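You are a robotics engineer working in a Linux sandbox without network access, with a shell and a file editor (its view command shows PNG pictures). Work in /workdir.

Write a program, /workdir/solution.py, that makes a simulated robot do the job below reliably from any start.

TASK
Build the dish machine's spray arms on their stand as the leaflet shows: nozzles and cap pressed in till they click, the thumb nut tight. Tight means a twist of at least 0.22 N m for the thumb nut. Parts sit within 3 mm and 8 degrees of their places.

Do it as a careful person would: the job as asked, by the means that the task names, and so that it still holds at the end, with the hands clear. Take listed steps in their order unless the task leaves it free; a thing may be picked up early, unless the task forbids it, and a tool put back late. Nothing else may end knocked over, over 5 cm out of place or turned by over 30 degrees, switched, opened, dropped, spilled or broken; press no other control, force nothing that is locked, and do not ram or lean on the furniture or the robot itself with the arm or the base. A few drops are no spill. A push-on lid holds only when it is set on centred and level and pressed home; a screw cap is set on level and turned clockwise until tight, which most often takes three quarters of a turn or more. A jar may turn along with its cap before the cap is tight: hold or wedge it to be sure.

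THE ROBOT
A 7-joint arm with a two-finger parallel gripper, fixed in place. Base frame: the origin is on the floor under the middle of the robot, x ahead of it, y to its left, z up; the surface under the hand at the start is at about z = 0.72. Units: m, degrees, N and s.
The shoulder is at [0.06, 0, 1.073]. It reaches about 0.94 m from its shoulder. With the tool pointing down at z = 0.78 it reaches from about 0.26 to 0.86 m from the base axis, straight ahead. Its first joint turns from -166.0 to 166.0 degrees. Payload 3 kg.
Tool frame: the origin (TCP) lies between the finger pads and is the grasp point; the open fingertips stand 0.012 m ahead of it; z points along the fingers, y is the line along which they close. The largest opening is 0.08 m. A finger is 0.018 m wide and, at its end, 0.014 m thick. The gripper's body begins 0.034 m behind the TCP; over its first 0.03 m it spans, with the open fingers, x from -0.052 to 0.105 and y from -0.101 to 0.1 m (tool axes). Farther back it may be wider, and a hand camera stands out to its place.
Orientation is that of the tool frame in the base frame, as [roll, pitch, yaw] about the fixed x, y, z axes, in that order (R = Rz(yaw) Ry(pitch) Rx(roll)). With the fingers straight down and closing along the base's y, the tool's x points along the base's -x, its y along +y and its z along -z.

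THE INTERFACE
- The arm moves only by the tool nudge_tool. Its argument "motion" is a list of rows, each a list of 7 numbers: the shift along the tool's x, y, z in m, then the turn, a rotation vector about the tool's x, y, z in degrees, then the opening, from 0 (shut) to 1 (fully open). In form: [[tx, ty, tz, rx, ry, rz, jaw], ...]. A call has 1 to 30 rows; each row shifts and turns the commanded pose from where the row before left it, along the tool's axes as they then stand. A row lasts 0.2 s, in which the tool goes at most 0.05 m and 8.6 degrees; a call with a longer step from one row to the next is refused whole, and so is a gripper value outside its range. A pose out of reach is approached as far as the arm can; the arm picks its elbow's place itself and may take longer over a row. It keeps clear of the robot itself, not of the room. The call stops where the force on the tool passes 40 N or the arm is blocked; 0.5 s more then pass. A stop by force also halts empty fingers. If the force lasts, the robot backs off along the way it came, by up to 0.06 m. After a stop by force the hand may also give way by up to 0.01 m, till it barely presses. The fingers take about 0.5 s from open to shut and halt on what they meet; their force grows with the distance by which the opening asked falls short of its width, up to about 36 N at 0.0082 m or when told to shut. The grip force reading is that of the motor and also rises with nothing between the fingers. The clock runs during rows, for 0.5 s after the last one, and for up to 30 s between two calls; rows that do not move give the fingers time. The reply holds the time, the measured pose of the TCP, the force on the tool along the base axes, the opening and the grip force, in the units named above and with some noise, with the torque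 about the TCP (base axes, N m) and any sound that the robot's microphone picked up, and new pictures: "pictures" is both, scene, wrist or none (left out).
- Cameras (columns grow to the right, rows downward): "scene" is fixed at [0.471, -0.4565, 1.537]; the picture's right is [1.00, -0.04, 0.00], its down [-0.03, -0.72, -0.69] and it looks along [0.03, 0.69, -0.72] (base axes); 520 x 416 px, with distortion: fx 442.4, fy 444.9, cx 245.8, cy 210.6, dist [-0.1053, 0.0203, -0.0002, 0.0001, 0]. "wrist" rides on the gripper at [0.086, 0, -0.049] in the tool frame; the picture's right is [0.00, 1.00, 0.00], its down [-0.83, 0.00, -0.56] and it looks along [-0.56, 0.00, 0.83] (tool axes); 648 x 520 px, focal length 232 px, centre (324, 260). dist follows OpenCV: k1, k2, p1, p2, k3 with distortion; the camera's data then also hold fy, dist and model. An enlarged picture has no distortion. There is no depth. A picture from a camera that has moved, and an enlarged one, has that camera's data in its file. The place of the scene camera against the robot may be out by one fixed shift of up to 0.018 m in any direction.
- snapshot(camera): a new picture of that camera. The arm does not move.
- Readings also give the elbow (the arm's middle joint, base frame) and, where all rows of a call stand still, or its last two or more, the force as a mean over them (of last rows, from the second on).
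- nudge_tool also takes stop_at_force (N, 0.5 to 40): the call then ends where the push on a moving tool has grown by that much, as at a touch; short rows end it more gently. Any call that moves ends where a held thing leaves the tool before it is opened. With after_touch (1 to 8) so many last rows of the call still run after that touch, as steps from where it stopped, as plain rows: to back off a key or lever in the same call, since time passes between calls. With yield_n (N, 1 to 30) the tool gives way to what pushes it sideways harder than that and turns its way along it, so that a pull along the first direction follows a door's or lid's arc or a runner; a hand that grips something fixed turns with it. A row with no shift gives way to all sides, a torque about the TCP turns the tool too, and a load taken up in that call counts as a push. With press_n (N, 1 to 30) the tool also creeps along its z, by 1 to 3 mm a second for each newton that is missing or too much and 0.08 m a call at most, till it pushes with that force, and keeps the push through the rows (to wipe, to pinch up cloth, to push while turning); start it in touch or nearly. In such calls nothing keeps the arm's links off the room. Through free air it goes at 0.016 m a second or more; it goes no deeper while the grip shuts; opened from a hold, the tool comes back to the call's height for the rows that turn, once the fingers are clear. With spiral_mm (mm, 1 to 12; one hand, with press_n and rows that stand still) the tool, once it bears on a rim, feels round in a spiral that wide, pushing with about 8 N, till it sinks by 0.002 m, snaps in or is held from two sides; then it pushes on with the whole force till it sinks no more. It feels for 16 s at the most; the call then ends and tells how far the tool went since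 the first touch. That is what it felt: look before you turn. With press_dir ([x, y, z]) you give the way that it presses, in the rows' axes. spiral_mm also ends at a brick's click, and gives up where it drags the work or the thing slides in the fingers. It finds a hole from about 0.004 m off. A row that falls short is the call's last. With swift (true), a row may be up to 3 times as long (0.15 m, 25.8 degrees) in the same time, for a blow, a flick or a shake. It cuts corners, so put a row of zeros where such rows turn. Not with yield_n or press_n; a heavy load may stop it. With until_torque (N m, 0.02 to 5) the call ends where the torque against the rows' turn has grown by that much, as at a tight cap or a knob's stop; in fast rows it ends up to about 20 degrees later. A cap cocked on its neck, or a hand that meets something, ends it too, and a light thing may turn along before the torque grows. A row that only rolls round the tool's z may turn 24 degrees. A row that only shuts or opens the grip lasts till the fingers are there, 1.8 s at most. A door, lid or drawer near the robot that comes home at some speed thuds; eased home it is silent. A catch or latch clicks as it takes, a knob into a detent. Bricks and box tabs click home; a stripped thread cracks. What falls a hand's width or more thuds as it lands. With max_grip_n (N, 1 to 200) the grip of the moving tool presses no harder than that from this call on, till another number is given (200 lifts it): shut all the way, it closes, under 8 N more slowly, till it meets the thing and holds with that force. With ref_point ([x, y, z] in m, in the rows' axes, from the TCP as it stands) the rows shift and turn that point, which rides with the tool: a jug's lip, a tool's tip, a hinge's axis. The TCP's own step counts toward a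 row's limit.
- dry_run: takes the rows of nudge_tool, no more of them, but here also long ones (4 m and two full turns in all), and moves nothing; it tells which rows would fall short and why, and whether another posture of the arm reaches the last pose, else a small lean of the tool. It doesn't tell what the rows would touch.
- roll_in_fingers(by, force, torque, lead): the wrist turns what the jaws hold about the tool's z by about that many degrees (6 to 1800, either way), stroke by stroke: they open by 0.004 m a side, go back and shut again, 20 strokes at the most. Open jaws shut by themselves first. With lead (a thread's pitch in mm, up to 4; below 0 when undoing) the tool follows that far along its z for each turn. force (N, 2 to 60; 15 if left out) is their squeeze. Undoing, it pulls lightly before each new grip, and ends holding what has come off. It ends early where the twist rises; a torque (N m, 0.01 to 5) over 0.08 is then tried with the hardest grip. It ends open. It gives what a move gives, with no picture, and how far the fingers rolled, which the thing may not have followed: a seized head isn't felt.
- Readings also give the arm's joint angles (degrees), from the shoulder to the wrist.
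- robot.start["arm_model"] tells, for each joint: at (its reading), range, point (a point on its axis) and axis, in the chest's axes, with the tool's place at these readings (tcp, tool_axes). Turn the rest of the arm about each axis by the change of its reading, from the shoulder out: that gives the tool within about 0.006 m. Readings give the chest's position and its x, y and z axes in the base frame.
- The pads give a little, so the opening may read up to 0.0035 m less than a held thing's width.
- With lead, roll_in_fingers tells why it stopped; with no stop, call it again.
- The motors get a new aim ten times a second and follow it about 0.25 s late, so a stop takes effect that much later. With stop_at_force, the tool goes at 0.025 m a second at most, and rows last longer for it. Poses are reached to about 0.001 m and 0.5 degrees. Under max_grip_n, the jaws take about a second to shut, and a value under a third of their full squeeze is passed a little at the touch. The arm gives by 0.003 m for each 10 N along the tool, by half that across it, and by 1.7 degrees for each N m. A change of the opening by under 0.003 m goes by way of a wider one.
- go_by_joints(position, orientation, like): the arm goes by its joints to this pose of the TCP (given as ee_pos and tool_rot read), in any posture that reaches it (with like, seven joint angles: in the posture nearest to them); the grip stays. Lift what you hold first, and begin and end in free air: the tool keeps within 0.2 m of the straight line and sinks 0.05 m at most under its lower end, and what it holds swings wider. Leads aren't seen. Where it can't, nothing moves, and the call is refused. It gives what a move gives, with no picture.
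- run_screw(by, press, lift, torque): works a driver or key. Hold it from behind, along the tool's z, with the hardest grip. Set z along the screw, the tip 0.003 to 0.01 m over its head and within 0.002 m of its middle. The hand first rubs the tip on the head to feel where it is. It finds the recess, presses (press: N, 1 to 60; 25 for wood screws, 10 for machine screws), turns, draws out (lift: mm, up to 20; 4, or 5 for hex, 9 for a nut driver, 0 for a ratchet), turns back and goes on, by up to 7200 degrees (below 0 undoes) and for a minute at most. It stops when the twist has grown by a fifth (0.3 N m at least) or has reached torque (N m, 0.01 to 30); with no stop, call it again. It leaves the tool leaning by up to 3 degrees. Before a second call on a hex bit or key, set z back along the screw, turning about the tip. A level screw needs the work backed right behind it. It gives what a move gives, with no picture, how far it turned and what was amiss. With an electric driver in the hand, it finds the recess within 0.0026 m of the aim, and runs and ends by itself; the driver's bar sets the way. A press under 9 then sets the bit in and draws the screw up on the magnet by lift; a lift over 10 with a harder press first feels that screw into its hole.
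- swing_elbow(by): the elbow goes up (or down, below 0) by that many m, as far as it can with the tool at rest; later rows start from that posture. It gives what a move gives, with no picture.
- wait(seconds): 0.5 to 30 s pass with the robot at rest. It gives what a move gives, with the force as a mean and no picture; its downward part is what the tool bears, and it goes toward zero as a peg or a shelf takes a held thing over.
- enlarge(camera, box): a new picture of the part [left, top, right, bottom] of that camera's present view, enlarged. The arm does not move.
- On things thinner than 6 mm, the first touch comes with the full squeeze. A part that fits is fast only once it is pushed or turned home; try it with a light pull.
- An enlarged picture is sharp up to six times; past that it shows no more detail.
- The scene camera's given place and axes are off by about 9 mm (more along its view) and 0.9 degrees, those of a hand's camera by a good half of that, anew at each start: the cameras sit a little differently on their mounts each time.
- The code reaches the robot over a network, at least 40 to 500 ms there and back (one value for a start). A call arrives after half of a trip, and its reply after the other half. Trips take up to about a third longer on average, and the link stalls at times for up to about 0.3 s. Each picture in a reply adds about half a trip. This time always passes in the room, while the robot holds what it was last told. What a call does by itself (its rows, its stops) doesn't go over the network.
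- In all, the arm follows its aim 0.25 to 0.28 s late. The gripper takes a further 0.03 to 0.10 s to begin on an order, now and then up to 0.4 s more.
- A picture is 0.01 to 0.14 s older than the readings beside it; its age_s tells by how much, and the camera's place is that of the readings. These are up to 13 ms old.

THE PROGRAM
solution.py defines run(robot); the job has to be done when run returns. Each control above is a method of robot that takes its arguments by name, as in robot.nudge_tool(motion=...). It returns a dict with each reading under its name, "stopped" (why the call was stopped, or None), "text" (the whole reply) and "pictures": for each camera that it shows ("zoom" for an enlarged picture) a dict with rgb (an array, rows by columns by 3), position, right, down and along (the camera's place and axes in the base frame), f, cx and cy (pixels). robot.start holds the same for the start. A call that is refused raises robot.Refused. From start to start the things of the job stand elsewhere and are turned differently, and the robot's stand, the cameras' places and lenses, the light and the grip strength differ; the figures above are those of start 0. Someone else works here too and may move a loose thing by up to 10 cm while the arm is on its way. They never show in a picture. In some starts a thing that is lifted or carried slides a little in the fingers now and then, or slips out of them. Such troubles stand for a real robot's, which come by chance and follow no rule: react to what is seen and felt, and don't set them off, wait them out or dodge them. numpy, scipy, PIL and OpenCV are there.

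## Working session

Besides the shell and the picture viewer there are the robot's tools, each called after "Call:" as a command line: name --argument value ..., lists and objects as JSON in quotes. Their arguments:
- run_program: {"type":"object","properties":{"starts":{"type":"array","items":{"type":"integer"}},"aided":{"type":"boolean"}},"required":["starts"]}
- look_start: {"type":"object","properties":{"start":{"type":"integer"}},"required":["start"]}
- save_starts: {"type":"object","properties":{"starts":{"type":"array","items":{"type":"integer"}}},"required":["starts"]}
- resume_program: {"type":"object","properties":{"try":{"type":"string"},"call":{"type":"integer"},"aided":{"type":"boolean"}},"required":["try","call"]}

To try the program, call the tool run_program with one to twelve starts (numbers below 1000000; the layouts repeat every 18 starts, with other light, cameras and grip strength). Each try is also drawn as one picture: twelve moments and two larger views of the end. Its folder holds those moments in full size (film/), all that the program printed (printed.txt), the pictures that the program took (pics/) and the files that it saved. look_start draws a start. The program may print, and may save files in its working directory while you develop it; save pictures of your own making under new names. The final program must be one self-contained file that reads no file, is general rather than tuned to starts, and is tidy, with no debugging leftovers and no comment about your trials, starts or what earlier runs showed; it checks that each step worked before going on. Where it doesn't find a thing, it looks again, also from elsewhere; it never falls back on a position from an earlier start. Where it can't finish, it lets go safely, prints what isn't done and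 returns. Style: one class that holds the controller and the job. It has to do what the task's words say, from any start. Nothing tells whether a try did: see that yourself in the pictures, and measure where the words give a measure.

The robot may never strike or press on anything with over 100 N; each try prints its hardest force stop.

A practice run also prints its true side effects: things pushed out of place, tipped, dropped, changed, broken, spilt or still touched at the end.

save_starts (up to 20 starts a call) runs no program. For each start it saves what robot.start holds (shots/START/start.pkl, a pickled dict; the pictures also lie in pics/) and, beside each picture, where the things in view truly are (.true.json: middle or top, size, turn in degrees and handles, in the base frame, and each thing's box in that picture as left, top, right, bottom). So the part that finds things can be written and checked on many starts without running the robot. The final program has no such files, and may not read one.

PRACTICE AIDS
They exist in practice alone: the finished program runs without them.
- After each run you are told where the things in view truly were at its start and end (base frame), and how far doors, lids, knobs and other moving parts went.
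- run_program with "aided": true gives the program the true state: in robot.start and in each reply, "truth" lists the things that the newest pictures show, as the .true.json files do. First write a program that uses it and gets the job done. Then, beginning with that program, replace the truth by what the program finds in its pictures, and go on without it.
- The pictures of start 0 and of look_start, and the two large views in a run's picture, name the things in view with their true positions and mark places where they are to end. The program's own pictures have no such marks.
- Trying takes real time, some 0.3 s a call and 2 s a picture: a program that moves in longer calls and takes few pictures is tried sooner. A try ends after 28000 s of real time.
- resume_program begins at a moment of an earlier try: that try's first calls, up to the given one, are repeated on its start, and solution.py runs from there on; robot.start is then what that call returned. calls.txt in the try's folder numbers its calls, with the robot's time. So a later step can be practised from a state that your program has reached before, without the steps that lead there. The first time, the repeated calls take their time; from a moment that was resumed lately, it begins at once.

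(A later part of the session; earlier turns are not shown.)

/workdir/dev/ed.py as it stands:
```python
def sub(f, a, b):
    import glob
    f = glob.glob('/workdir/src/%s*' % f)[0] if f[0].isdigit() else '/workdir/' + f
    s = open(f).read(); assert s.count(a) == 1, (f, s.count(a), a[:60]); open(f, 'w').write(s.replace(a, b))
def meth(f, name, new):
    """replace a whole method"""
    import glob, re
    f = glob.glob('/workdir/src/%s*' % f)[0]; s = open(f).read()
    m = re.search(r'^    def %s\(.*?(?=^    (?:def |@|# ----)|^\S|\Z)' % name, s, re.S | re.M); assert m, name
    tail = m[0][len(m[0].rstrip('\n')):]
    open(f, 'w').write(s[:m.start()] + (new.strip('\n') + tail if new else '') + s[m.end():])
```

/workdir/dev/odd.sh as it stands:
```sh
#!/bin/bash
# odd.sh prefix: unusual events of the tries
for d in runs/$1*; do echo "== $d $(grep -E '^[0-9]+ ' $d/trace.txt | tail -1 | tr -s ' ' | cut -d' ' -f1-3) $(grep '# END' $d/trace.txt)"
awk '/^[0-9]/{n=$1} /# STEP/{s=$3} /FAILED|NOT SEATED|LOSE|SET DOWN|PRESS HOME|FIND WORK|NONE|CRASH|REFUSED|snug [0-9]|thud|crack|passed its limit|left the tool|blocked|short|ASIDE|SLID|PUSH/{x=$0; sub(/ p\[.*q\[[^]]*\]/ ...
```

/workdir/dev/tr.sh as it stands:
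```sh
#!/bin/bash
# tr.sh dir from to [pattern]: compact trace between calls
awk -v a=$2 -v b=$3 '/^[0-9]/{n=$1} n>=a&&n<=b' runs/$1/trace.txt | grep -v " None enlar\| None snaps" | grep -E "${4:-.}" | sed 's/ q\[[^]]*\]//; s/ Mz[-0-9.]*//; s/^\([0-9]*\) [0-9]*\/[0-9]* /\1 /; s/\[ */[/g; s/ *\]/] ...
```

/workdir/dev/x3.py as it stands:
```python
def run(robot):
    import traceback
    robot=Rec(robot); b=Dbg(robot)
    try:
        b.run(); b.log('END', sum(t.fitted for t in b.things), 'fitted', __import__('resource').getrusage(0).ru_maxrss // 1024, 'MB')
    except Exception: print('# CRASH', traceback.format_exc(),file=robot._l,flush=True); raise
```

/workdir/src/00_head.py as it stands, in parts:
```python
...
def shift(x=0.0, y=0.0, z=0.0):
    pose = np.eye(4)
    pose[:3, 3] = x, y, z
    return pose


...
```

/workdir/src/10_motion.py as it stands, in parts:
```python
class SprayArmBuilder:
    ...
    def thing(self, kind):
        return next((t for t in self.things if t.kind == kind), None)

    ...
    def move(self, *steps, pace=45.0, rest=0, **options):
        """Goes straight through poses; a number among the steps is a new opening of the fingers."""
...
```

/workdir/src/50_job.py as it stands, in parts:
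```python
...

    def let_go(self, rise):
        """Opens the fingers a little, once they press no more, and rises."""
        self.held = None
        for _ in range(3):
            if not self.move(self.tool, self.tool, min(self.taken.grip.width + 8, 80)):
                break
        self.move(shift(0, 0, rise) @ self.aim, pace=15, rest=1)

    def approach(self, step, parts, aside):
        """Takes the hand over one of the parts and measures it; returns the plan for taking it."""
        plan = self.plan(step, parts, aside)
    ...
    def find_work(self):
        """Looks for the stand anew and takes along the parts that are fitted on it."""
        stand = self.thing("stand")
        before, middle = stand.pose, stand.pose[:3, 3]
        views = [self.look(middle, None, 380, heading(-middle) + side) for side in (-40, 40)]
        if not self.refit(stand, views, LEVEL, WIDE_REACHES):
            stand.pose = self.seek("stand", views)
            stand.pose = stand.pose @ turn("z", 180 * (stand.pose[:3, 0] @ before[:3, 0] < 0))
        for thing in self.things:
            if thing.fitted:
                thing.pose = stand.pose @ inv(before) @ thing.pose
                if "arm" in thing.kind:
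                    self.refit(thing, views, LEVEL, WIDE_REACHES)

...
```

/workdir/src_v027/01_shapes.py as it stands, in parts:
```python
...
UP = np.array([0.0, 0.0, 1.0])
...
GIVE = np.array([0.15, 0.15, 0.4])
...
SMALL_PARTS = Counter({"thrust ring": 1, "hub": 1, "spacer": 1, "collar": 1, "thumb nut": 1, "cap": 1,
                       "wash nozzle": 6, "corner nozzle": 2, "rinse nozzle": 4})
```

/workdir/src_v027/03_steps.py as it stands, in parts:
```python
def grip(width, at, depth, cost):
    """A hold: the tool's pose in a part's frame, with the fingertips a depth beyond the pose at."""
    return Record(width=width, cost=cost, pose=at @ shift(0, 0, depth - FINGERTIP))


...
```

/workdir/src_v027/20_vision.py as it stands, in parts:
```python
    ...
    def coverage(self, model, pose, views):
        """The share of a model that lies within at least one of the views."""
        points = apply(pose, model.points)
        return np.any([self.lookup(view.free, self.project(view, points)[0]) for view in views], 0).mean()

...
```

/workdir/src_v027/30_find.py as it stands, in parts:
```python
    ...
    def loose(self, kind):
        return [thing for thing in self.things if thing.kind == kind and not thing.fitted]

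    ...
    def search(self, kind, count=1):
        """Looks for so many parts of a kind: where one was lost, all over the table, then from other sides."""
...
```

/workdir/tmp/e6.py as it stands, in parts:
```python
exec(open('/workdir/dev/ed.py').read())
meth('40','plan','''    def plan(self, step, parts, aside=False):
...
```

```bash
cd /workdir; bash dev/odd.sh 029 20
```

```text
== runs/029_start81 490 996/130 754.2    # END 20 fitted 281 MB
s1 c69  # plan ASIDE wash nozzle 0.8s cost 24.5 grip 24.0 risk 0.0 open 14 tilt 0 lift -1 [534.5 124.7 736.5]
s1 c73  # plan ASIDE wash nozzle 0.9s cost 24.2 grip 24.0 risk 0.0 open 14 tilt 0 lift -1 [533.8 124.7 736.5]
s1 c77  # SET DOWN True
s8 c195  # LOSE wash nozzle [601.8 63.2 745.5]
s8 c222  # PRESS HOME
s14 c393  # snug 0.477
== runs/029_start82 483 1024/133 727.9    # END 20 fitted 280 MB
s10 c220  # LOSE corner nozzle [ 408.8 -470.2 720. ]
s10 c246  # PRESS HOME
s14 c382  # snug 0.460
== runs/029_start83 581 1400/245 1129.6    # END 20 fitted 283 MB
s10 c231 231 554/94 442.3 go_by travel<line_up LIKE[ 49 18 1 116 9 53 -137] STOPPED:the held thing left the tool; the commanded pose is now
s10 c231  # TRAVEL FAILED [412.6 451.8 816.5]
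s10 c231  # LOSE corner nozzle [660.1 182.6 824.3]
s10 c248  # SET DOWN True
s10 c274  # PRESS HOME
s13 c331  # LOSE collar [274.9 486.4 753.5]
s13 c332 332 720/119 630.1 go_by travel<look LIKE[ 69 0 0 131 0 49 54] STOPPED:the held thing left the tool; the commanded pose is now the 
s13 c332  # TRAVEL FAILED [245.6 478.6 990.5]
s14 c438  # snug 0.490
s17 c492 492 1066/131 912.0 go_by travel<line_up HEARD:thud STOPPED:the held thing left the tool; the commanded pose is now the measured o
s17 c492  # TRAVEL FAILED [606.1 400.7 854.2]
s17 c492  # LOSE rinse nozzle [606.7 401.1 857.2]
s17 c508 508 1105/133 940.9 nudge let_go<put STOPPED:stopped in row 3: the held thing left the tool; the commanded pose is
s18 c527  # SET DOWN True
s18 c556  # PRESS HOME
== runs/029_start84 497 1160/194 873.8    # END 20 fitted 282 MB
s1 c70  # plan ASIDE rinse nozzle 1.1s cost 0.5 grip 0.0 risk 0.0 open 14 tilt 0 lift -1 [ 579.6 -227.5 742.5]
s1 c74  # plan ASIDE rinse nozzle 1.3s cost 0.2 grip 0.0 risk 0.0 open 14 tilt 0 lift -1 [ 580.4 -227.8 742.5]
s1 c78  # SET DOWN True
s8 c201  # SET DOWN True
s8 c224  # PRESS HOME
s14 c401  # snug 0.477
== runs/029_start85 468 995/117 753.7    # END 20 fitted 285 MB
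s14 c370  # snug 0.400
== runs/029_start86 516 1228/177 984.6    # END 20 fitted 282 MB
s8 c196  # SET DOWN True
s8 c217  # PRESS HOME
s9 c241  # PRESS HOME
s10 c258  # SET DOWN True
s10 c281  # PRESS HOME
s14 c419  # snug 0.443
== runs/029_start87 477 1076/134 882.3    # END 20 fitted 281 MB
s8 c189  # SET DOWN True
s8 c211  # PRESS HOME
s14 c379  # snug 0.460
== runs/029_start88 472 1019/130 726.2    # END 20 fitted 282 MB
s1 c70  # plan ASIDE thumb nut 0.9s cost 1.5 grip 0.0 risk 0.0 open 14 tilt 0 lift -1 [439. 555.6 736. ]
s1 c74  # plan ASIDE thumb nut 0.6s cost 0.2 grip 0.0 risk 0.0 open 14 tilt 0 lift -1 [438.8 555.8 736. ]
s1 c78  # SET DOWN True
s3 c118 118 400/91 212.2 nudge let_go<put STOPPED:stopped in row 3: the force on the tool passed its limit at 40 N (the
s14 c375  # snug 0.413
```

```bash
cd /workdir && bash dev/tr.sh 029_start83 326 346 | cut -c1-210; echo; bash dev/tr.sh 029_start83 500 513 | cut -c1-210
```

```text
326 620.7 travel<approach p[276.1 486.5 791.7] r[180. 0.1 43.8] F[-1.1 0.2 0.3] w51.6
 # refit examine collar 0.76 at [275.8 486.7 733.] d [-0.2 -0.2 -0.] [0. -0. -1.5] tilt 0
 # plan collar 0.2s cost 0.2 grip 0.0 risk 0.0 open 14 tilt 0 lift 0 [275.8 486.7 741.5]
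328 623.3 fetch p[275.9 486.4 769.4] r[180. 0.1 41.8] F[0.2 1. 0.7] w51.6
329 625.5 lower<fetch p[275.9 487.5 741.4] r[179.9 0.1 41.8] F[0. -0.6 -0.2] w51.6
330 627.4 fetch p[275.7 487.2 741.] r[179.9 0.2 41.8] F[1. 0.8 -0.4] w36.9
331 628.9 fetch p[275.1 486.6 766.5] r[180. 0.2 41.9] F[-0.1 0.4 -0.1] w26.9
 # LOSE collar [274.9 486.4 753.5]
332 630.1 go_by travel<look p[275.1 486.6 766.6] r[180. 0.2 41.8] F[0. -0.4 -0.3] w0.1 LIKE[69 0 0 131 0 49 54] STOPPED:the held thing left the tool; the commanded pose is now the measured o
 # TRAVEL FAILED [245.6 478.6 990.5]
333 635.8 go_by travel<look p[248.7 471.2 990.9] r[179.9 0.1 -150.1] F[-0.9 0.2 0.5] w0.1
334 637.2 travel<look p[248.6 471.3 990.7] r[179.9 0.1 -150.] F[0. -0.2 -0.6] w0.1
338 642.2 go_by travel<look p[282.6 456.6 990.8] r[180. 0.1 -75.] F[0. 0.4 -1.] w0.1
339 643.7 travel<look p[282.5 456.8 990.7] r[180. 0.1 -75.1] F[-0.3 0.4 -0.5] w0.1
 # refit search cap 0.74 at [293.8 587.7 736.8] d [0.3 -0.1 0.3] [1.1 -1.3 0.6] tilt 2
 # refit search thumb nut 0.66 at [517. 526.4 728.] d [-0.4 -0.3 0.] [0.3 -0.8 1.2] tilt 1
 # add collar 0.72 [274. 489.2 733.] tilt 0
 # plan collar 0.2s cost 0.7 grip 0.0 risk 0.0 open 14 tilt 0 lift 0 [274. 489.2 741.5]
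343 648.9 go_by travel<approach p[274.3 489.2 791.5] r[179.9 -0.1 -113.3] F[0.7 0.6 -0.8] w0.1
344 650.7 travel<approach p[274.5 489.3 791.8] r[179.9 -0.1 -113.2] F[-0.8 -0.4 0.9] w51.7
 # refit examine collar 0.81 at [274.2 489.1 733.] d [0.1 0.1 0.] [0. -0. 0.3] tilt 0
 # plan collar 0.3s cost 0.2 grip 0.0 risk 0.0 open 14 tilt 0 lift 0 [274.2 489.1 741.5]
346 653.4 fetch p[274. 489.2 769.1] r[179.9 -0.1 -119.4] F[0.6 0.7 1.] w51.7

500 928.7 go_by travel<line_up p[606.5 401.4 880.4] r[179.8 -0.2 -123.2] F[-0.7 0.3 -0.3] w14.7
501 930.4 travel<line_up p[606.5 400.7 855.] r[180. 0. -123.1] F[0.5 0. -0.9] w14.7
 # held rinse nozzle 0.70 d [-0.4 -0.2 -0.1] [-0.1 0.3 0.]
 # refit measure_base rinse arm 0.61 at [532. 334.1 806.9] d [-0.4 0.3 -0.] [-0. -0. -0.] tilt 0
 # aim [606.1 401.4 828.4] lift 0.0
504 933.5 insert<put p[605. 401.8 844.5] r[180. 0. -123.1] F[-0.2 -0.7 -0.7] w14.7
505 934.6 go_by insert<put p[605.8 401.8 840.7] r[180. 0. -123.1] F[-0.2 0.4 0.1] w14.7
506 937.5 press<insert p[607.1 402.1 826.7] r[-179.9 0.2 -123.1] F[-2.9 -1.6 12.7] w14.7 HEARD:snap
 # insert rinse nozzle OK True [1. 0.7 -1.7] [-2.9 -1.6 12.7]
507 939.5 let_go<put p[605.1 401.1 824.4] r[179.8 0.2 -123.7] F[-0.7 0.6 -0.3] w26.5
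508 940.9 let_go<put p[607.3 400.4 838.] r[-180. 0.7 -123.2] F[-0.1 0.1 1.6] w26.5 STOPPED:stopped in row 3: the held thing left the tool; the commanded pose is
 # refit seated rinse nozzle 0.81 at [606.1 401.4 818.3] d [-0.1 0.2 0.4] [-0.2 -0.5 0.1] tilt 1
 # STEP 18 rinse nozzle call 509
510 942.9 travel<look p[605.4 398.7 862.1] r[179.6 0.3 -123.2] F[-0.1 0.4 -0.8] w23.7
511 945.3 go_by travel<look p[576.4 400.9 990.3] r[179.9 -0.1 -180.] F[-0.6 0.2 -0.1] w23.7
512 946.8 travel<look p[576.5 400.8 990.3] r[179.9 -0.1 -179.9] F[-0.2 1.1 0.4] w23.7
```

```bash
cd /workdir && cat > dev/t25.py <<'E'
import re,glob,numpy as np,collections,sys
S=collections.defaultdict(list)
def f(l,k): return np.array(re.search(r' %s\[([^\]]*)\]'%k,l).group(1).split(),float)
for d in sorted(glob.glob('/workdir/runs/'+sys.argv[1])):
    L=[l for l in open(d+'/trace.txt').read().splitlines()]
    for i,l in enumerate(L):
        if '# insert' in l and ' OK ' in l:
            kind=' '.join(l.split()[2:l.split().index('OK')]); a,b=L[i-1],L[i+1]
            h=float(re.search(r'\[([^\]]*)\]',l).group(1).split()[2])
            try: dz=f(b,'p')-f(a,'p')
            except: continue
            if 'STOPPED' in b or 'STOPPED' in L[i+2]: print(d[-11:],kind,'h',h,'F',f(a,'F'),'dz',dz.round(1),f(b,'F'),re.search(r' w\S+',b).group(0),b[-60:] if 'STOPPED' in b else 'next')
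            else: S[kind].append([h,dz[2],f(b,'F')[2],np.hypot(*dz[:2]),np.hypot(*f(a,'F')[:2])])
for k,v in S.items(): v=np.array(v); print(k,len(v),*['%s %s'%(n,np.percentile(v[:,j],[0,10,50,90,100]).round(1)) for j,n in enumerate(('h','dz','Fz','dxy','Fxy'))])
E
python3 dev/t25.py '02[2-9]_*'
```

```text
022_start52 corner nozzle h -0.2 F [-0.2 -2.9 14.1] dz [ 0.1 -0.7 -0.3] [ 0.2 -0.7  0.6]  w31.7 n row 3: the force on the tool passed its limit at 40 N (the
022_start52 rinse nozzle h -0.5 F [-1.5 -3.4 13.6] dz [-0.8 -0.1 -1.3] [-1.1  1.2 -1. ]  w26.2 next
022_start54 wash nozzle h 0.2 F [-4.9 -2.4 13. ] dz [-0.3  0.1  0. ] [ 0.  -0.5 -0.1]  w26.9 n row 3: the force on the tool passed its limit at 40 N (the
022_start54 rinse nozzle h -0.6 F [-4.7 -2.8 14.9] dz [ 0.2 -0.5 -0.9] [ 0.  -0.2  0.3]  w27.1 next
022_start68 rinse nozzle h -0.5 F [-5.6 -4.3 12.8] dz [-1.2 -1.1 -2.8] [0.5 0.3 0.4]  w27.0 next
022_start68 rinse nozzle h -0.7 F [-4.5 -4.2 13.9] dz [-0.2 -0.2 -1.3] [-0.2  1.1 -0.4]  w27.1 next
023_start55 rinse nozzle h -0.9 F [-5.6 -3.9 14.3] dz [-1.5 -1.  -0.8] [-1.1  1.2 -0.4]  w26.6 next
023_start57 wash nozzle h 0.3 F [-1.9 -2.9 12.9] dz [-1.1 -0.7  0.2] [-1.2 -0.4  2. ]  w28.4 n row 3: the force on the tool passed its limit at 40 N (the
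023_start58 rinse nozzle h -0.8 F [-6.8 -5.3 12.6] dz [-0.6 -1.1 -2.1] [-0.3  0.5  0.1]  w27.2 next
023_start60 hub h 5.7 F [-0.6  3.2 -0.5] dz [-0.1  0.1 -0.3] [0.  0.4 0. ]  w23.6 n row 2: the force on the tool passed its limit at 40 N (the
023_start72 corner nozzle h 0.3 F [-2.6 -1.4 13.1] dz [-1.4 -0.2 -1.3] [-0.2  0.8 -0.2]  w26.6 n row 3: the force on the tool passed its limit at 40 N (the
026_start55 rinse nozzle h -0.9 F [-1.6 -1.7 14. ] dz [-1.1 -0.8 -1.5] [-0.1  0.5 -0.1]  w26.4 next
027_start66 rinse nozzle h -0.8 F [-2.5 -0.3 12.5] dz [-1.2  0.4 -1.4] [0.1 1.3 0.5]  w26.6 next
027_start70 wash nozzle h 0.2 F [-3.6 -3.3 12.7] dz [-1.  -1.  -1.2] [-0.1 -0.8  0.7]  w27.5 n row 3: the force on the tool passed its limit at 40 N (the
028_start80 corner nozzle h 0.2 F [-4.8  1.2 13.5] dz [-1.1  0.4  0. ] [ 0.5 -0.2  0.4]  w26.5 n row 3: the force on the tool passed its limit at 40 N (the
029_start83 rinse nozzle h -1.7 F [-2.9 -1.6 12.7] dz [-2.  -1.  -2.3] [-0.7  0.6 -0.3]  w26.5 next
029_start88 wash nozzle h -0.0 F [-2.  -4.3 12.5] dz [-0.4 -0.8 -0.4] [ 0.1  1.3 -0.3]  w26.5 n row 3: the force on the tool passed its limit at 40 N (the
thrust ring 39 h [67.7 70.1 71.4 72.4 72.9] dz [-1.5 -0.7  0.   0.3  1.1] Fz [-1.  -0.6 -0.2  0.5  1.1] dxy [0.  0.  0.1 0.9 1.2] Fxy [0.1 0.3 0.8 2.7 3.7]
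hub 38 h [ 4.8  7.7  8.9  9.7 21.1] dz [-1.5 -1.2 -0.2  0.8  1.3] Fz [-0.9 -0.4  0.   0.5  2.4] dxy [0.  0.1 0.6 1.6 1.9] Fxy [0.3 0.4 1.7 3.7 4.5]
wash arm 39 h [-0.3  0.1  0.3  0.7  2.2] dz [-1.3 -1.   0.2  0.4  1.4] Fz [-1.4 -0.5  0.   0.3  1.4] dxy [0.  0.2 1.  1.7 2.2] Fxy [0.1 0.4 0.9 1.9 3.2]
wash nozzle 224 h [-1.6 -0.2  0.2  0.8  4.7] dz [-2.3 -1.1  0.   0.9  2. ] Fz [-1.3 -0.6  0.1  1.5  9.8] dxy [0.  0.3 1.1 1.8 2.6] Fxy [0.4 3.1 4.8 6.1 7.7]
corner nozzle 73 h [-1.1 -0.5  0.1  0.8  4.6] dz [-2.  -1.1 -0.4  0.3  1.2] Fz [-1.6 -0.5  0.2  1.6  3.3] dxy [0.  0.3 1.2 1.7 1.9] Fxy [0.8 3.2 4.6 5.6 7.5]
spacer 39 h [ 8.8 19.7 21.6 23.1 24.6] dz [-0.9 -0.4  0.1  0.4  1.5] Fz [-1.5 -0.5  0.   0.6  1.3] dxy [0.  0.1 0.1 1.2 1.6] Fxy [0.2 0.4 0.8 1.5 3.9]
rinse arm 39 h [0.  0.5 1.8 2.7 3.7] dz [-0.7 -0.4  0.1  0.5  1.4] Fz [-1.1 -0.4  0.   0.5  0.7] dxy [0.  0.  0.1 1.1 1.4] Fxy [0.  0.3 0.7 1.8 4.3]
collar 39 h [-0.4 -0.1  0.3  1.   1.1] dz [-0.6 -0.1  0.   0.5  1.1] Fz [-1.  -0.5  0.   0.7  2.8] dxy [0.  0.  0.1 1.2 1.5] Fxy [0.1 0.3 0.9 3.1 4.4]
thumb nut 39 h [0.3 0.4 0.7 1.3 2.2] dz [-0.3 -0.   0.   0.3  1. ] Fz [-0.8 -0.5  0.   0.5  1. ] dxy [0.  0.  0.1 1.5 1.8] Fxy [0.1 0.4 0.9 2.7 4.7]
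rinse nozzle 142 h [-2.2 -1.2 -0.6 -0.2  4.3] dz [-2.2 -1.1 -0.1  1.1  2.2] Fz [-1.4 -0.4  0.2  2.8  6.4] dxy [0.  0.1 1.1 1.7 2.6] Fxy [0.4 2.5 4.5 6.4 9.2]
cap 37 h [-3.  -0.9 -0.4 -0.2  0.4] dz [-1.9 -1.2 -0.2  0.9  1.3] Fz [-1.6 -0.9  0.   0.8  1.5] dxy [0.  0.1 1.  1.4 1.5] Fxy [0.3 4.  5.6 7.3 7.8]
```

```bash
cd /workdir && cat > tmp/e.py <<'E'
exec(open('/workdir/dev/ed.py').read())
meth('50','let_go','''    def let_go(self, rise):
        """Eases off until the tool presses no more, opens the fingers a little and rises."""
        self.held = None
        self.move(self.tool, rest=3)
        eased = shift(*self.force * GIVE + 0.5 * UP) @ self.aim
        for _ in range(3):
            if not self.move(eased, eased, min(self.taken.grip.width + 8, 80)):
                break
        self.move(shift(0, 0, rise) @ self.aim, pace=15, rest=1)
''')
sub('30','''            for thing in self.things:
                if thing.kind in SMALL_PARTS and not thing.fitted and self.coverage(thing.model, thing.pose, close) == 1:
''','''            for thing in [part for small in SMALL_PARTS for part in self.loose(small)]:
                if self.coverage(thing.model, thing.pose, close) == 1:
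''')
E
python3 tmp/e.py; grep -n -A12 'def let_go' src/50_job.py; python3 dev/build.py dev/rec.py dev/x3.py
```

```text
22:    def let_go(self, rise):
23-        """Eases off until the tool presses no more, opens the fingers a little and rises."""
24-        self.held = None
25-        self.move(self.tool, rest=3)
26-        eased = shift(*self.force * GIVE + 0.5 * UP) @ self.aim
27-        for _ in range(3):
28-            if not self.move(eased, eased, min(self.taken.grip.width + 8, 80)):
29-                break
30-        self.move(shift(0, 0, rise) @ self.aim, pace=15, rest=1)
31-
32-    def approach(self, step, parts, aside):
33-        """Takes the hand over one of the parts and measures it; returns the plan for taking it."""
34-        plan = self.plan(step, parts, aside)
```

Call:
run_program --starts '[89,90,91,92,93,94,95,96]'

```text
start 89: the program ran to its end; ended at 753 s after 531 calls; force stops 0; side effects: none; picture: runs/030_start89/film.png
truly, at the start (base frame, m): spindle stand middle [0.601, 0.066, 0.785], turned -84.0 degrees; thrust ring middle [0.368, 0.473, 0.725], turned -77.0 degrees; square hub middle [0.56, 0.394, 0.763], turned -148.0 degrees; long wash arm middle [0.408, 0.06, 0.73], turned -90.0 degrees; square spacer middle [0.535, 0.586, 0.732], turned 62.0 degrees; short rinse arm middle [0.567, 0.47, 0.736], turned -5.0 degrees; bronze collar middle [0.361, 0.324, 0.725], turned 109.0 degrees; thumb nut middle [0.442, 0.323, 0.736], turned 112.0 degrees; spindle cap middle [0.675, 0.404, 0.736], turned 81.0 degrees; wash nozzle middle [0.358, 0.157, 0.732], turned -14.0 degrees; wash nozzle middle [0.47, -0.379, 0.732], turned -150.0 degrees; wash nozzle middle [0.469, -0.064, 0.732], turned 160.0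 degrees; wash nozzle middle [0.746, -0.058, 0.732], turned -134.0 degrees; wash nozzle middle [0.357, -0.087, 0.732], turned 48.0 degrees; wash nozzle middle [0.547, -0.397, 0.732], turned 98.0 degrees; corner nozzle middle [0.711, -0.387, 0.732], turned -143.0 degrees
truly, at the end (base frame, m): spindle stand middle [0.601, 0.066, 0.785], turned -85.0 degrees; thrust ring middle [0.601, 0.066, 0.74], turned 179.0 degrees; long wash arm middle [0.6, 0.066, 0.765], turned -85.0 degrees; square spacer middle [0.6, 0.067, 0.787], turned 4.0 degrees; short rinse arm middle [0.6, 0.067, 0.806], turned 3.0 degrees; bronze collar middle [0.601, 0.067, 0.819], turned 100.0 degrees; thumb nut middle [0.601, 0.066, 0.832], turned -4.0 degrees; spindle cap middle [0.601, 0.066, 0.85], turned 91.0 degrees; wash nozzle middle [0.592, 0.157, 0.778], turned 3.0 degrees; wash nozzle middle [0.612, -0.063, 0.778], turned -120.0 degrees; wash nozzle middle [0.605, 0.015, 0.778], turned 53.0 degrees; wash nozzle middle [0.595, 0.118, 0.778], turned -67.0 degrees; wash nozzle middle [0.609, -0.024, 0.778], turned 116.0 degrees; wash nozzle middle [0.588, 0.196, 0.778], turned 147.0 degrees; corner nozzle middle [0.616, -0.102, 0.778], turned -179.0 degrees; corner nozzle middle [0.585, 0.235, 0.778], turned -145.0 degrees
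The spray arms are built.

start 90: the program ran to its end; ended at 859 s after 571 calls; force stops 0; side effects: none; picture: runs/030_start90/film.png
truly, at the start (base frame, m): spindle stand middle [0.471, 0.339, 0.785], turned -45.0 degrees; thrust ring middle [0.086, 0.473, 0.733], turned 105.0 degrees; square hub middle [0.206, 0.417, 0.763], turned 20.0 degrees; long wash arm middle [0.358, 0.217, 0.73], turned -45.0 degrees; square spacer middle [0.352, 0.558, 0.74], turned -166.0 degrees; short rinse arm middle [0.146, 0.731, 0.733], turned 179.0 degrees; bronze collar middle [0.289, 0.643, 0.733], turned 163.0 degrees; thumb nut middle [0.173, 0.561, 0.736], turned 119.0 degrees; spindle cap middle [0.313, 0.462, 0.729], turned -22.0 degrees; wash nozzle middle [0.645, 0.39, 0.732], turned -150.0 degrees; wash nozzle middle [0.422, 0.077, 0.732], turned -136.0 degrees; wash nozzle middle [0.655, -0.092, 0.732], turned -144.0 degrees; wash nozzle middle [0.762, 0.206, 0.729], turned 168.0 degrees; wash nozzle middle [0.875, 0.138, 0.732], turned 112.0 degrees; wash nozzle middle [0.853, 0.012, 0.732], turned 40.0 degrees; corner nozzle middle [0.55, -0.052, 0.732], turned -140.0 degrees
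truly, at the end (base frame, m): spindle stand middle [0.471, 0.339, 0.785], turned -45.0 degrees; long wash arm middle [0.471, 0.339, 0.765], turned -45.0 degrees; square spacer middle [0.471, 0.339, 0.787], turned 134.0 degrees; short rinse arm middle [0.471, 0.339, 0.806], turned 42.0 degrees; bronze collar middle [0.471, 0.339, 0.819], turned 124.0 degrees; thumb nut middle [0.471, 0.339, 0.832], turned 31.0 degrees; spindle cap middle [0.471, 0.339, 0.85], turned -33.0 degrees; wash nozzle middle [0.535, 0.275, 0.778], turned 180.0 degrees; wash nozzle middle [0.434, 0.375, 0.778], turned 7.0 degrees; wash nozzle middle [0.508, 0.302, 0.778], turned -142.0 degrees; wash nozzle middle [0.563, 0.247, 0.778], turned 114.0 degrees; wash nozzle middle [0.406, 0.403, 0.778], turned 35.0 degrees; corner nozzle middle [0.591, 0.219, 0.778], turned 43.0 degrees; rinse nozzle middle [0.397, 0.272, 0.818], turned 73.0 degrees; rinse nozzle middle [0.512, 0.375, 0.817], turned 121.0 degrees; rinse nozzle middle [0.545, 0.406, 0.818], turned 22.0 degrees
The spray arms are built.

start 91: the program ran to its end; ended at 726 s after 483 calls; force stops 0; side effects: none; picture: runs/030_start91/film.png
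truly, at the start (base frame, m): spindle stand middle [0.452, 0.358, 0.785], turned -46.0 degrees; thrust ring middle [0.147, 0.389, 0.73], turned 171.0 degrees; square hub middle [0.202, 0.482, 0.763], turned 160.0 degrees; long wash arm middle [0.372, 0.222, 0.73], turned -41.0 degrees; square spacer middle [0.332, 0.612, 0.74], turned 152.0 degrees; short rinse arm middle [0.091, 0.538, 0.736], turned -131.0 degrees; bronze collar middle [0.203, 0.709, 0.73], turned 22.0 degrees; thumb nut middle [0.221, 0.566, 0.736], turned -76.0 degrees; spindle cap middle [0.044, 0.585, 0.729], turned 31.0 degrees; wash nozzle middle [0.432, 0.074, 0.732], turned -158.0 degrees; wash nozzle middle [0.637, 0.241, 0.732], turned 7.0 degrees; wash nozzle middle [0.766, 0.211, 0.732], turned 9.0 degrees; wash nozzle middle [0.505, 0.045, 0.732], turned 159.0 degrees; wash nozzle middle [0.509, -0.023, 0.732], turned -133.0 degrees; wash nozzle middle [0.743, 0.172, 0.732], turned -92.0 degrees; corner nozzle middle [0.587, 0.38, 0.732], turned 127.0 degrees
truly, at the end (base frame, m): spindle stand middle [0.452, 0.358, 0.785], turned -46.0 degrees; thrust ring middle [0.452, 0.359, 0.74], turned 51.0 degrees; square hub middle [0.451, 0.358, 0.779], turned 133.0 degrees; long wash arm middle [0.452, 0.358, 0.765], turned -46.0 degrees; square spacer middle [0.452, 0.358, 0.787], turned 133.0 degrees; short rinse arm middle [0.451, 0.358, 0.806], turned -138.0 degrees; bronze collar middle [0.452, 0.359, 0.819], turned 45.0 degrees; thumb nut middle [0.452, 0.358, 0.832], turned -179.0 degrees; spindle cap middle [0.452, 0.358, 0.85], turned 50.0 degrees; wash nozzle middle [0.415, 0.396, 0.778], turned 0.0 degrees; wash nozzle middle [0.388, 0.424, 0.778], turned 22.0 degrees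; wash nozzle middle [0.361, 0.452, 0.778], turned 80.0 degrees; wash nozzle middle [0.488, 0.321, 0.778], turned 80.0 degrees; wash nozzle middle [0.515, 0.293, 0.778], turned -55.0 degrees; wash nozzle middle [0.542, 0.265, 0.778], turned -43.0 degrees; corner nozzle middle [0.334, 0.48, 0.778], turned 139.0 degrees
The spray arms are built.

start 92: the program ran to its end; ended at 890 s after 500 calls; force stops 0; side effects: none; picture: runs/030_start92/film.png
truly, at the start (base frame, m): spindle stand middle [0.405, 0.375, 0.785], turned -43.0 degrees; thrust ring middle [0.415, 0.605, 0.725], turned 102.0 degrees; square hub middle [0.202, 0.489, 0.763], turned -116.0 degrees; long wash arm middle [0.316, 0.27, 0.73], turned -46.0 degrees; square spacer middle [0.113, 0.515, 0.74], turned 89.0 degrees; short rinse arm middle [0.206, 0.748, 0.736], turned -44.0 degrees; bronze collar middle [0.136, 0.445, 0.733], turned -110.0 degrees; thumb nut middle [-0.007, 0.548, 0.732], turned -143.0 degrees; spindle cap middle [0.016, 0.649, 0.729], turned 151.0 degrees; wash nozzle middle [0.756, 0.019, 0.732], turned -95.0 degrees; wash nozzle middle [0.502, 0.182, 0.732], turned -24.0 degrees; wash nozzle middle [0.372, 0.103, 0.732], turned -57.0 degrees; wash nozzle middle [0.498, 0.011, 0.732], turned -111.0 degrees; wash nozzle middle [0.772, 0.174, 0.732], turned 92.0 degrees; wash nozzle middle [0.539, 0.223, 0.732], turned 128.0 degrees; corner nozzle middle [0.55, 0.494, 0.732], turned -160.0 degrees
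truly, at the end (base frame, m): spindle stand middle [0.405, 0.375, 0.785], turned -43.0 degrees; thrust ring middle [0.405, 0.375, 0.74], turned 146.0 degrees; square hub middle [0.405, 0.374, 0.779], turned -134.0 degrees; long wash arm middle [0.405, 0.374, 0.765], turned -43.0 degrees; square spacer middle [0.405, 0.375, 0.787], turned 46.0 degrees; short rinse arm middle [0.405, 0.374, 0.806], turned -136.0 degrees; bronze collar middle [0.405, 0.375, 0.819], turned -174.0 degrees; thumb nut middle [0.405, 0.375, 0.832], turned 141.0 degrees; spindle cap middle [0.405, 0.375, 0.85], turned 81.0 degrees; wash nozzle middle [0.471, 0.313, 0.778], turned -20.0 degrees; wash nozzle middle [0.367, 0.41, 0.778], turned 146.0 degrees; wash nozzle middle [0.443, 0.339, 0.778], turned -62.0 degrees; wash nozzle middle [0.338, 0.436, 0.778], turned -113.0 degrees; wash nozzle middle [0.5, 0.286, 0.778], turned 144.0 degrees; wash nozzle middle [0.309, 0.463, 0.778], turned -166.0 degrees; corner nozzle middle [0.281, 0.489, 0.778], turned -95.0 degrees
The spray arms are built.

start 93: the program ran to its end; ended at 724 s after 493 calls; force stops 0; side effects: none; picture: runs/030_start93/film.png
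truly, at the start (base frame, m): spindle stand middle [0.467, 0.468, 0.785], turned -43.0 degrees; thrust ring middle [0.303, 0.782, 0.725], turned 90.0 degrees; square hub middle [0.261, 0.57, 0.76], turned 140.0 degrees; long wash arm middle [0.322, 0.341, 0.73], turned -42.0 degrees; square spacer middle [0.184, 0.594, 0.74], turned -116.0 degrees; short rinse arm middle [0.054, 0.727, 0.734], turned 81.0 degrees; bronze collar middle [0.25, 0.313, 0.725], turned -73.0 degrees; thumb nut middle [0.296, 0.666, 0.736], turned -11.0 degrees; spindle cap middle [0.243, 0.699, 0.736], turned -127.0 degrees; wash nozzle middle [0.524, 0.09, 0.732], turned 76.0 degrees; wash nozzle middle [0.746, 0.047, 0.732], turned 24.0 degrees; wash nozzle middle [0.547, 0.271, 0.732], turned 135.0 degrees; wash nozzle middle [0.467, 0.295, 0.732], turned 33.0 degrees; wash nozzle middle [0.693, 0.379, 0.732], turned 137.0 degrees; wash nozzle middle [0.654, 0.432, 0.732], turned 142.0 degrees; corner nozzle middle [0.299, 0.252, 0.732], turned -115.0 degrees
truly, at the end (base frame, m): spindle stand middle [0.467, 0.468, 0.785], turned -43.0 degrees; thrust ring middle [0.467, 0.468, 0.74], turned 64.0 degrees; square hub middle [0.467, 0.467, 0.779], turned 136.0 degrees; long wash arm middle [0.467, 0.467, 0.765], turned -43.0 degrees; square spacer middle [0.467, 0.468, 0.787], turned -134.0 degrees; short rinse arm middle [0.467, 0.467, 0.806], turned 45.0 degrees; bronze collar middle [0.466, 0.468, 0.819], turned -141.0 degrees; thumb nut middle [0.467, 0.468, 0.832], turned -98.0 degrees; spindle cap middle [0.467, 0.468, 0.85], turned -178.0 degrees; wash nozzle middle [0.4, 0.529, 0.778], turned 135.0 degrees; wash nozzle middle [0.562, 0.379, 0.778], turned 17.0 degrees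; wash nozzle middle [0.371, 0.555, 0.778], turned -165.0 degrees; wash nozzle middle [0.505, 0.432, 0.778], turned -59.0 degrees; wash nozzle middle [0.534, 0.405, 0.778], turned 177.0 degrees; wash nozzle middle [0.429, 0.502, 0.778], turned -128.0 degrees; corner nozzle middle [0.343, 0.582, 0.778], turned -118.0 degrees
The spray arms are built.

start 94: the program ran to its end; ended at 741 s after 494 calls; force stops 0; side effects: none; picture: runs/030_start94/film.png
truly, at the start (base frame, m): spindle stand middle [0.449, 0.464, 0.785], turned -45.0 degrees; thrust ring middle [0.238, 0.654, 0.733], turned 15.0 degrees; square hub middle [0.315, 0.712, 0.763], turned -51.0 degrees; long wash arm middle [0.305, 0.31, 0.73], turned -49.0 degrees; square spacer middle [0.094, 0.79, 0.732], turned 156.0 degrees; short rinse arm middle [0.175, 0.622, 0.736], turned -46.0 degrees; bronze collar middle [0.202, 0.776, 0.733], turned -142.0 degrees; thumb nut middle [0.104, 0.486, 0.728], turned 113.0 degrees; spindle cap middle [0.321, 0.619, 0.729], turned -110.0 degrees; wash nozzle middle [0.61, 0.429, 0.732], turned 82.0 degrees; wash nozzle middle [0.795, 0.227, 0.732], turned 21.0 degrees; wash nozzle middle [0.701, 0.337, 0.732], turned 65.0 degrees; wash nozzle middle [0.551, 0.066, 0.732], turned 73.0 degrees; wash nozzle middle [0.772, 0.296, 0.732], turned 26.0 degrees; wash nozzle middle [0.414, 0.29, 0.732], turned 40.0 degrees; corner nozzle middle [0.477, 0.08, 0.732], turned 156.0 degrees
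truly, at the end (base frame, m): spindle stand middle [0.449, 0.464, 0.785], turned -45.0 degrees; thrust ring middle [0.449, 0.464, 0.74], turned 11.0 degrees; square hub middle [0.449, 0.464, 0.779], turned -46.0 degrees; long wash arm middle [0.449, 0.464, 0.765], turned -45.0 degrees; square spacer middle [0.449, 0.464, 0.787], turned 133.0 degrees; short rinse arm middle [0.449, 0.464, 0.806], turned -138.0 degrees; bronze collar middle [0.45, 0.464, 0.819], turned 111.0 degrees; thumb nut middle [0.449, 0.464, 0.832], turned -36.0 degrees; spindle cap middle [0.449, 0.464, 0.85], turned -152.0 degrees; wash nozzle middle [0.412, 0.501, 0.778], turned 138.0 degrees; wash nozzle middle [0.358, 0.557, 0.778], turned 93.0 degrees; wash nozzle middle [0.385, 0.529, 0.778], turned 130.0 degrees; wash nozzle middle [0.513, 0.399, 0.778], turned 149.0 degrees; wash nozzle middle [0.54, 0.371, 0.778], turned 94.0 degrees; wash nozzle middle [0.485, 0.427, 0.778], turned -37.0 degrees; corner nozzle middle [0.568, 0.344, 0.778], turned -151.0 degrees
The spray arms are built.

start 95: the program ran to its end; ended at 757 s after 507 calls; force stops 0; side effects: none; picture: runs/030_start95/film.png
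truly, at the start (base frame, m): spindle stand middle [0.402, 0.399, 0.785], turned -44.0 degrees; thrust ring middle [0.276, 0.698, 0.733], turned 53.0 degrees; square hub middle [0.209, 0.618, 0.763], turned 175.0 degrees; long wash arm middle [0.284, 0.32, 0.73], turned -46.0 degrees; square spacer middle [0.443, 0.543, 0.732], turned 23.0 degrees; short rinse arm middle [-0.009, 0.697, 0.733], turned 5.0 degrees; bronze collar middle [0.131, 0.643, 0.733], turned -101.0 degrees; thumb nut middle [0.082, 0.446, 0.728], turned -142.0 degrees; spindle cap middle [0.176, 0.761, 0.736], turned -91.0 degrees; wash nozzle middle [0.288, 0.222, 0.732], turned 143.0 degrees; wash nozzle middle [0.452, 0.089, 0.732], turned -154.0 degrees; wash nozzle middle [0.596, -0.038, 0.732], turned 167.0 degrees; wash nozzle middle [0.678, 0.038, 0.732], turned 144.0 degrees; wash nozzle middle [0.42, 0.143, 0.732], turned 165.0 degrees; wash nozzle middle [0.731, 0.283, 0.732], turned 111.0 degrees; corner nozzle middle [0.598, 0.39, 0.732], turned -67.0 degrees
truly, at the end (base frame, m): spindle stand middle [0.402, 0.398, 0.785], turned -44.0 degrees; long wash arm middle [0.402, 0.398, 0.765], turned -44.0 degrees; square spacer middle [0.402, 0.398, 0.787], turned 44.0 degrees; short rinse arm middle [0.402, 0.398, 0.806], turned 42.0 degrees; bronze collar middle [0.402, 0.399, 0.819], turned 178.0 degrees; thumb nut middle [0.402, 0.398, 0.832], turned 58.0 degrees; spindle cap middle [0.402, 0.398, 0.85], turned 163.0 degrees; wash nozzle middle [0.365, 0.434, 0.778], turned -116.0 degrees; wash nozzle middle [0.468, 0.335, 0.778], turned -102.0 degrees; wash nozzle middle [0.309, 0.489, 0.778], turned -93.0 degrees; wash nozzle middle [0.337, 0.461, 0.778], turned -160.0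 degrees; wash nozzle middle [0.44, 0.362, 0.778], turned 103.0 degrees; wash nozzle middle [0.496, 0.307, 0.778], turned 94.0 degrees; corner nozzle middle [0.524, 0.28, 0.778], turned -41.0 degrees; corner nozzle middle [0.281, 0.516, 0.778], turned 147.0 degrees; rinse nozzle middle [0.362, 0.361, 0.817], turned -21.0 degrees
The spray arms are built.

start 96: the program ran to its end; ended at 714 s after 487 calls; force stops 0; side effects: none; picture: runs/030_start96/film.png
truly, at the start (base frame, m): spindle stand middle [0.398, -0.285, 0.785], turned -122.0 degrees; thrust ring middle [0.606, 0.126, 0.725], turned 149.0 degrees; square hub middle [0.353, -0.045, 0.755], turned 163.0 degrees; long wash arm middle [0.282, -0.217, 0.73], turned -135.0 degrees; square spacer middle [0.588, -0.022, 0.74], turned 166.0 degrees; short rinse arm middle [0.758, -0.181, 0.733], turned 49.0 degrees; bronze collar middle [0.666, -0.07, 0.733], turned -147.0 degrees; thumb nut middle [0.831, -0.009, 0.728], turned -174.0 degrees; spindle cap middle [0.67, -0.18, 0.736], turned -151.0 degrees; wash nozzle middle [0.18, -0.525, 0.739], turned 161.0 degrees; wash nozzle middle [-0.016, -0.43, 0.732], turned -73.0 degrees; wash nozzle middle [0.212, -0.667, 0.732], turned 41.0 degrees; wash nozzle middle [0.191, -0.235, 0.732], turned -44.0 degrees; wash nozzle middle [0.108, -0.313, 0.732], turned -42.0 degrees; wash nozzle middle [0.287, -0.471, 0.732], turned 51.0 degrees; corner nozzle middle [0.388, -0.481, 0.732], turned -146.0 degrees
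truly, at the end (base frame, m): spindle stand middle [0.397, -0.285, 0.785], turned -122.0 degrees; long wash arm middle [0.397, -0.284, 0.765], turned -122.0 degrees; square spacer middle [0.397, -0.285, 0.787], turned 147.0 degrees; short rinse arm middle [0.397, -0.285, 0.806], turned -34.0 degrees; bronze collar middle [0.398, -0.285, 0.819], turned -148.0 degrees; thumb nut middle [0.397, -0.285, 0.832], turned 66.0 degrees; spindle cap middle [0.397, -0.285, 0.85], turned -123.0 degrees; wash nozzle middle [0.467, -0.175, 0.778], turned 157.0 degrees; wash nozzle middle [0.446, -0.208, 0.778], turned 7.0 degrees; wash nozzle middle [0.348, -0.361, 0.778], turned 123.0 degrees; wash nozzle middle [0.327, -0.394, 0.778], turned -66.0 degrees; wash nozzle middle [0.369, -0.328, 0.778], turned -142.0 degrees; wash nozzle middle [0.425, -0.241, 0.778], turned 57.0 degrees; corner nozzle middle [0.488, -0.142, 0.778], turned -106.0 degrees; corner nozzle middle [0.306, -0.427, 0.778], turned 126.0 degrees; rinse nozzle middle [0.314, -0.228, 0.817], turned -164.0 degrees
The spray arms are built.
```

```bash
cd /workdir; bash dev/odd.sh 030 20; python3 dev/t25.py '030_*'
```

```text
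== runs/030_start89 531 1136/108 752.9    # END 20 fitted 281 MB
s14 c373  # snug 0.240
s14 c386  # snug 0.270
s14 c398  # snug 0.220
s14 c410  # snug 0.183
s14 c426  # snug 0.313
== runs/030_start90 571 1190/168 858.7    # END 20 fitted 284 MB
s8 c194  # LOSE wash nozzle [ 24.4 419. 729.5]
s8 c251  # SET DOWN True
s8 c274  # PRESS HOME
s14 c452  # snug 0.443
s18 c522  # SET DOWN True
== runs/030_start91 483 1060/113 725.8    # END 20 fitted 280 MB
s14 c382  # snug 0.457
== runs/030_start92 500 1284/200 890.2    # END 20 fitted 286 MB
s14 c382  # snug 0.477
s18 c452  # SET DOWN True
== runs/030_start93 493 1050/103 724.1    # END 20 fitted 284 MB
s14 c378  # snug 0.287
s14 c391  # snug 0.470
== runs/030_start94 494 1068/118 741.1    # END 20 fitted 282 MB
s14 c391  # snug 0.460
== runs/030_start95 507 1118/104 756.7    # END 20 fitted 281 MB
s14 c382  # snug 0.367
s14 c394  # snug 0.323
s14 c406  # snug 0.297
== runs/030_start96 487 1063/117 714.2    # END 20 fitted 281 MB
s8 c214  # PRESS HOME
s14 c385  # snug 0.450
thrust ring 8 h [68.5 69.9 71.5 72.2 72.3] dz [-0.2 -0.1  0.   0.2  0.2] Fz [-0.5 -0.4  0.   0.2  0.3] dxy [0.  0.  0.1 0.2 0.4] Fxy [0.4 0.5 0.7 2.1 3.6]
hub 8 h [5.5 7.6 8.9 9.6 9.8] dz [-1.3 -0.6  0.   0.2  0.6] Fz [-1.5 -1.2 -0.2  0.3  1.3] dxy [0.  0.  0.1 0.3 0.5] Fxy [0.2 0.7 2.2 3.4 3.4]
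wash arm 8 h [0.1 0.1 0.4 0.6 0.6] dz [0. 0. 0. 0. 0.] Fz [-4.2 -3.9 -2.9  0.2  0.3] dxy [0.  0.  0.3 0.5 0.8] Fxy [0.1 0.3 1.  2.4 4.1]
wash nozzle 48 h [-0.8 -0.   0.4  0.7  4.7] dz [0.  0.  0.1 0.2 0.5] Fz [-3.7 -0.6  1.   3.4  3.8] dxy [0.1 0.3 0.5 1.1 1.5] Fxy [1.7 3.  4.5 6.  8.6]
corner nozzle 16 h [-0.5 -0.4  0.   0.4  0.5] dz [0.  0.  0.1 0.2 0.2] Fz [-0.6  0.1  2.4  3.4  4. ] dxy [0.2 0.3 0.6 0.9 1.3] Fxy [2.4 3.2 4.1 5.4 5.5]
spacer 8 h [20.4 20.8 22.  22.6 22.7] dz [-0.1  0.   0.1  0.5  0.5] Fz [-1.4 -1.2 -0.1  0.5  0.6] dxy [0.  0.1 0.1 0.4 0.6] Fxy [0.2 0.3 0.8 1.6 1.7]
rinse arm 8 h [0.2 1.  1.8 2.1 2.2] dz [-0.7 -0.4  0.   0.2  0.2] Fz [-2.9 -2.8 -1.8 -1.2 -0.9] dxy [0.  0.  0.1 0.3 0.5] Fxy [0.1 0.3 0.7 1.  1.1]
collar 8 h [0.  0.  0.2 0.6 1.2] dz [-0.1 -0.1  0.   0.3  0.7] Fz [-0.9 -0.8 -0.4  0.4  1.2] dxy [0.  0.  0.1 0.4 0.4] Fxy [0.6 0.6 0.8 3.2 3.4]
thumb nut 8 h [0.6 0.7 0.9 1.2 1.3] dz [-0.1 -0.   0.   0.   0. ] Fz [-0.5 -0.4  0.1  0.7  1.6] dxy [0. 0. 0. 0. 0.] Fxy [0.5 0.5 1.  3.1 4.2]
rinse nozzle 32 h [-1.3 -1.  -0.6 -0.1  0.4] dz [0.  0.1 0.2 0.4 0.5] Fz [-2.7 -0.8  2.3  4.3  4.6] dxy [0.  0.  0.1 0.2 0.3] Fxy [0.7 2.4 4.8 6.9 7.2]
cap 8 h [-0.7 -0.7 -0.4  0.2  0.3] dz [0. 0. 0. 0. 0.] Fz [-1.  -0.8  1.4  3.1  3.7] dxy [0.  0.  0.1 0.1 0.1] Fxy [3.6 4.  5.2 6.5 6.7]
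```

```bash
cd /workdir && cat > dev/t26.py <<'E'
import re,glob,numpy as np,sys
def f(l,k): return np.array(re.search(r' %s\[([^\]]*)\]'%k,l).group(1).split(),float)
for d in sys.argv[1:]:
    print('==',d); row=[]
    L=[l for l in open('/workdir/runs/'+d+'/trace.txt').read().splitlines() if 'tighten' in l or 'snug' in l]
    k=[i for i,l in enumerate(L) if 'snug' in l][0]
    for l in L[k-5:]:
        if '# snug' in l: print('  snug',' '.join(row),'=>',l.split()[-1]); row=[]
        elif 'roll<snug' in l: row.append('%d/%s'%(round(100*float(re.search(r'Mz(\S+)',l).group(1))),re.search(r' w(\S+)',l).group(1)[1:]))
        elif ' p[' in l and 'roll<' in l or (' tighten p' in l and float(re.search(r' w(\S+)',l).group(1))<40): print('  ',l.split()[0],'z%.1f yaw%.0f'%(f(l,'p')[2],f(l,'r')[2]),re.search(r'Mz\S+ w\S+',l).group(0),'STOP'*('STOPPED' in l),end=';')
    print()
E
python3 dev/t26.py 030_start89 030_start95 030_start93 030_start91
```

```text
== 030_start89
   362 z840.0 yaw6 Mz0.06 w34.8 ;   363 z839.7 yaw-71 Mz0.06 w34.6 STOP;   365 z839.7 yaw19 Mz0.01 w47.7 ;   366 z839.6 yaw19 Mz0.07 w34.6 ;  snug 34/4.6 22/5.3 16/5.9 22/5.7 11/5.2 9/5.6 1/5.3 => 0.240
   375 z838.7 yaw19 Mz0.00 w46.9 ;   376 z839.1 yaw18 Mz-0.06 w34.9 ;   377 z838.9 yaw11 Mz0.04 w35.4 STOP;   379 z838.9 yaw12 Mz-0.01 w47.0 ;   380 z839.6 yaw12 Mz-0.03 w35.3 ;  snug -1/5.0 31/4.8 28/5.1 22/5.6 18/5.7 9/5.7 => 0.270
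   388 z839.9 yaw11 Mz0.06 w47.7 ;   389 z839.8 yaw12 Mz0.05 w35.4 ;   390 z839.9 yaw-0 Mz0.35 w35.3 STOP;   392 z839.9 yaw-1 Mz-0.01 w47.2 ;   393 z840.1 yaw-1 Mz0.06 w35.0 ;  snug 25/5.6 25/5.4 16/5.7 11/5.4 -1/5.1 => 0.220
   400 z840.3 yaw-0 Mz-0.01 w47.1 ;   401 z840.1 yaw-0 Mz0.08 w34.8 ;   402 z840.3 yaw-2 Mz0.06 w35.5 STOP;   404 z840.2 yaw-2 Mz0.00 w47.4 ;   405 z839.9 yaw-2 Mz0.04 w35.6 ;  snug 23/5.8 17/5.8 15/5.6 7/5.6 -4/4.9 => 0.183
   412 z839.9 yaw-1 Mz-0.04 w48.0 ;   413 z839.8 yaw-2 Mz-0.04 w35.4 ;   414 z840.0 yaw-3 Mz-0.15 w35.5 STOP;   416 z840.0 yaw-3 Mz0.00 w47.3 ;   417 z839.9 yaw-3 Mz0.03 w35.4 ;  snug -1/5.5 -1/4.7 33/4.7 35/4.7 24/4.9 35/5.6 19/5.6 13/5.8 14/5.8 => 0.313

== 030_start95
   365 z839.8 yaw46 Mz0.03 w34.6 ;   366 z839.6 yaw-3 Mz-0.14 w34.6 STOP;   368 z839.4 yaw58 Mz-0.01 w47.6 ;   369 z839.5 yaw58 Mz-0.01 w34.6 ;  snug 24/4.6 15/4.6 18/4.6 24/4.6 28/4.6 34/4.6 35/4.6 33/4.6 40/4.6 37/5.1 25/5.6 21/5.8 16/5.8 => 0.367
   384 z839.3 yaw57 Mz0.02 w47.6 ;   385 z839.4 yaw58 Mz0.04 w35.2 ;   386 z839.5 yaw49 Mz-0.06 w34.6 STOP;   388 z839.5 yaw49 Mz0.03 w47.6 ;   389 z839.5 yaw49 Mz0.02 w34.7 ;  snug 36/4.9 31/5.6 30/5.3 17/5.7 19/5.7 => 0.323
   396 z839.5 yaw49 Mz0.02 w48.0 ;   397 z839.5 yaw49 Mz0.02 w34.6 ;   398 z839.8 yaw44 Mz-0.10 w34.5 STOP;   400 z839.8 yaw45 Mz-0.01 w47.8 ;   401 z839.7 yaw45 Mz0.00 w34.4 ;  snug 41/4.8 28/5.1 20/5.4 16/5.7 10/5.7 => 0.297

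== 030_start93
   369 z839.9 yaw47 Mz-0.06 w35.1 ;   370 z839.7 yaw2 Mz-0.04 w35.1 STOP;   372 z839.9 yaw62 Mz-0.03 w47.1 ;   373 z839.7 yaw62 Mz-0.06 w35.3 ;  snug 31/5.3 29/5.3 26/5.3 20/5.2 8/4.9 => 0.287
   380 z839.7 yaw62 Mz0.01 w47.7 ;   381 z840.1 yaw62 Mz0.12 w34.7 ;   382 z840.2 yaw59 Mz-0.05 w34.6 STOP;   384 z840.2 yaw60 Mz0.00 w47.3 ;   385 z840.1 yaw60 Mz-0.05 w34.4 ;  snug 41/4.4 33/4.4 43/4.4 41/4.4 47/4.4 53/4.4 => 0.470

== 030_start91
   368 z839.7 yaw44 Mz-0.01 w35.3 ;   369 z839.5 yaw-6 Mz0.01 w34.7 STOP;   371 z839.5 yaw55 Mz-0.01 w47.6 ;   372 z839.5 yaw54 Mz-0.05 w34.8 ;  snug 18/4.8 22/4.8 20/4.8 21/4.8 30/4.8 32/4.8 37/4.8 41/4.8 48/4.8 48/4.8 => 0.457
```

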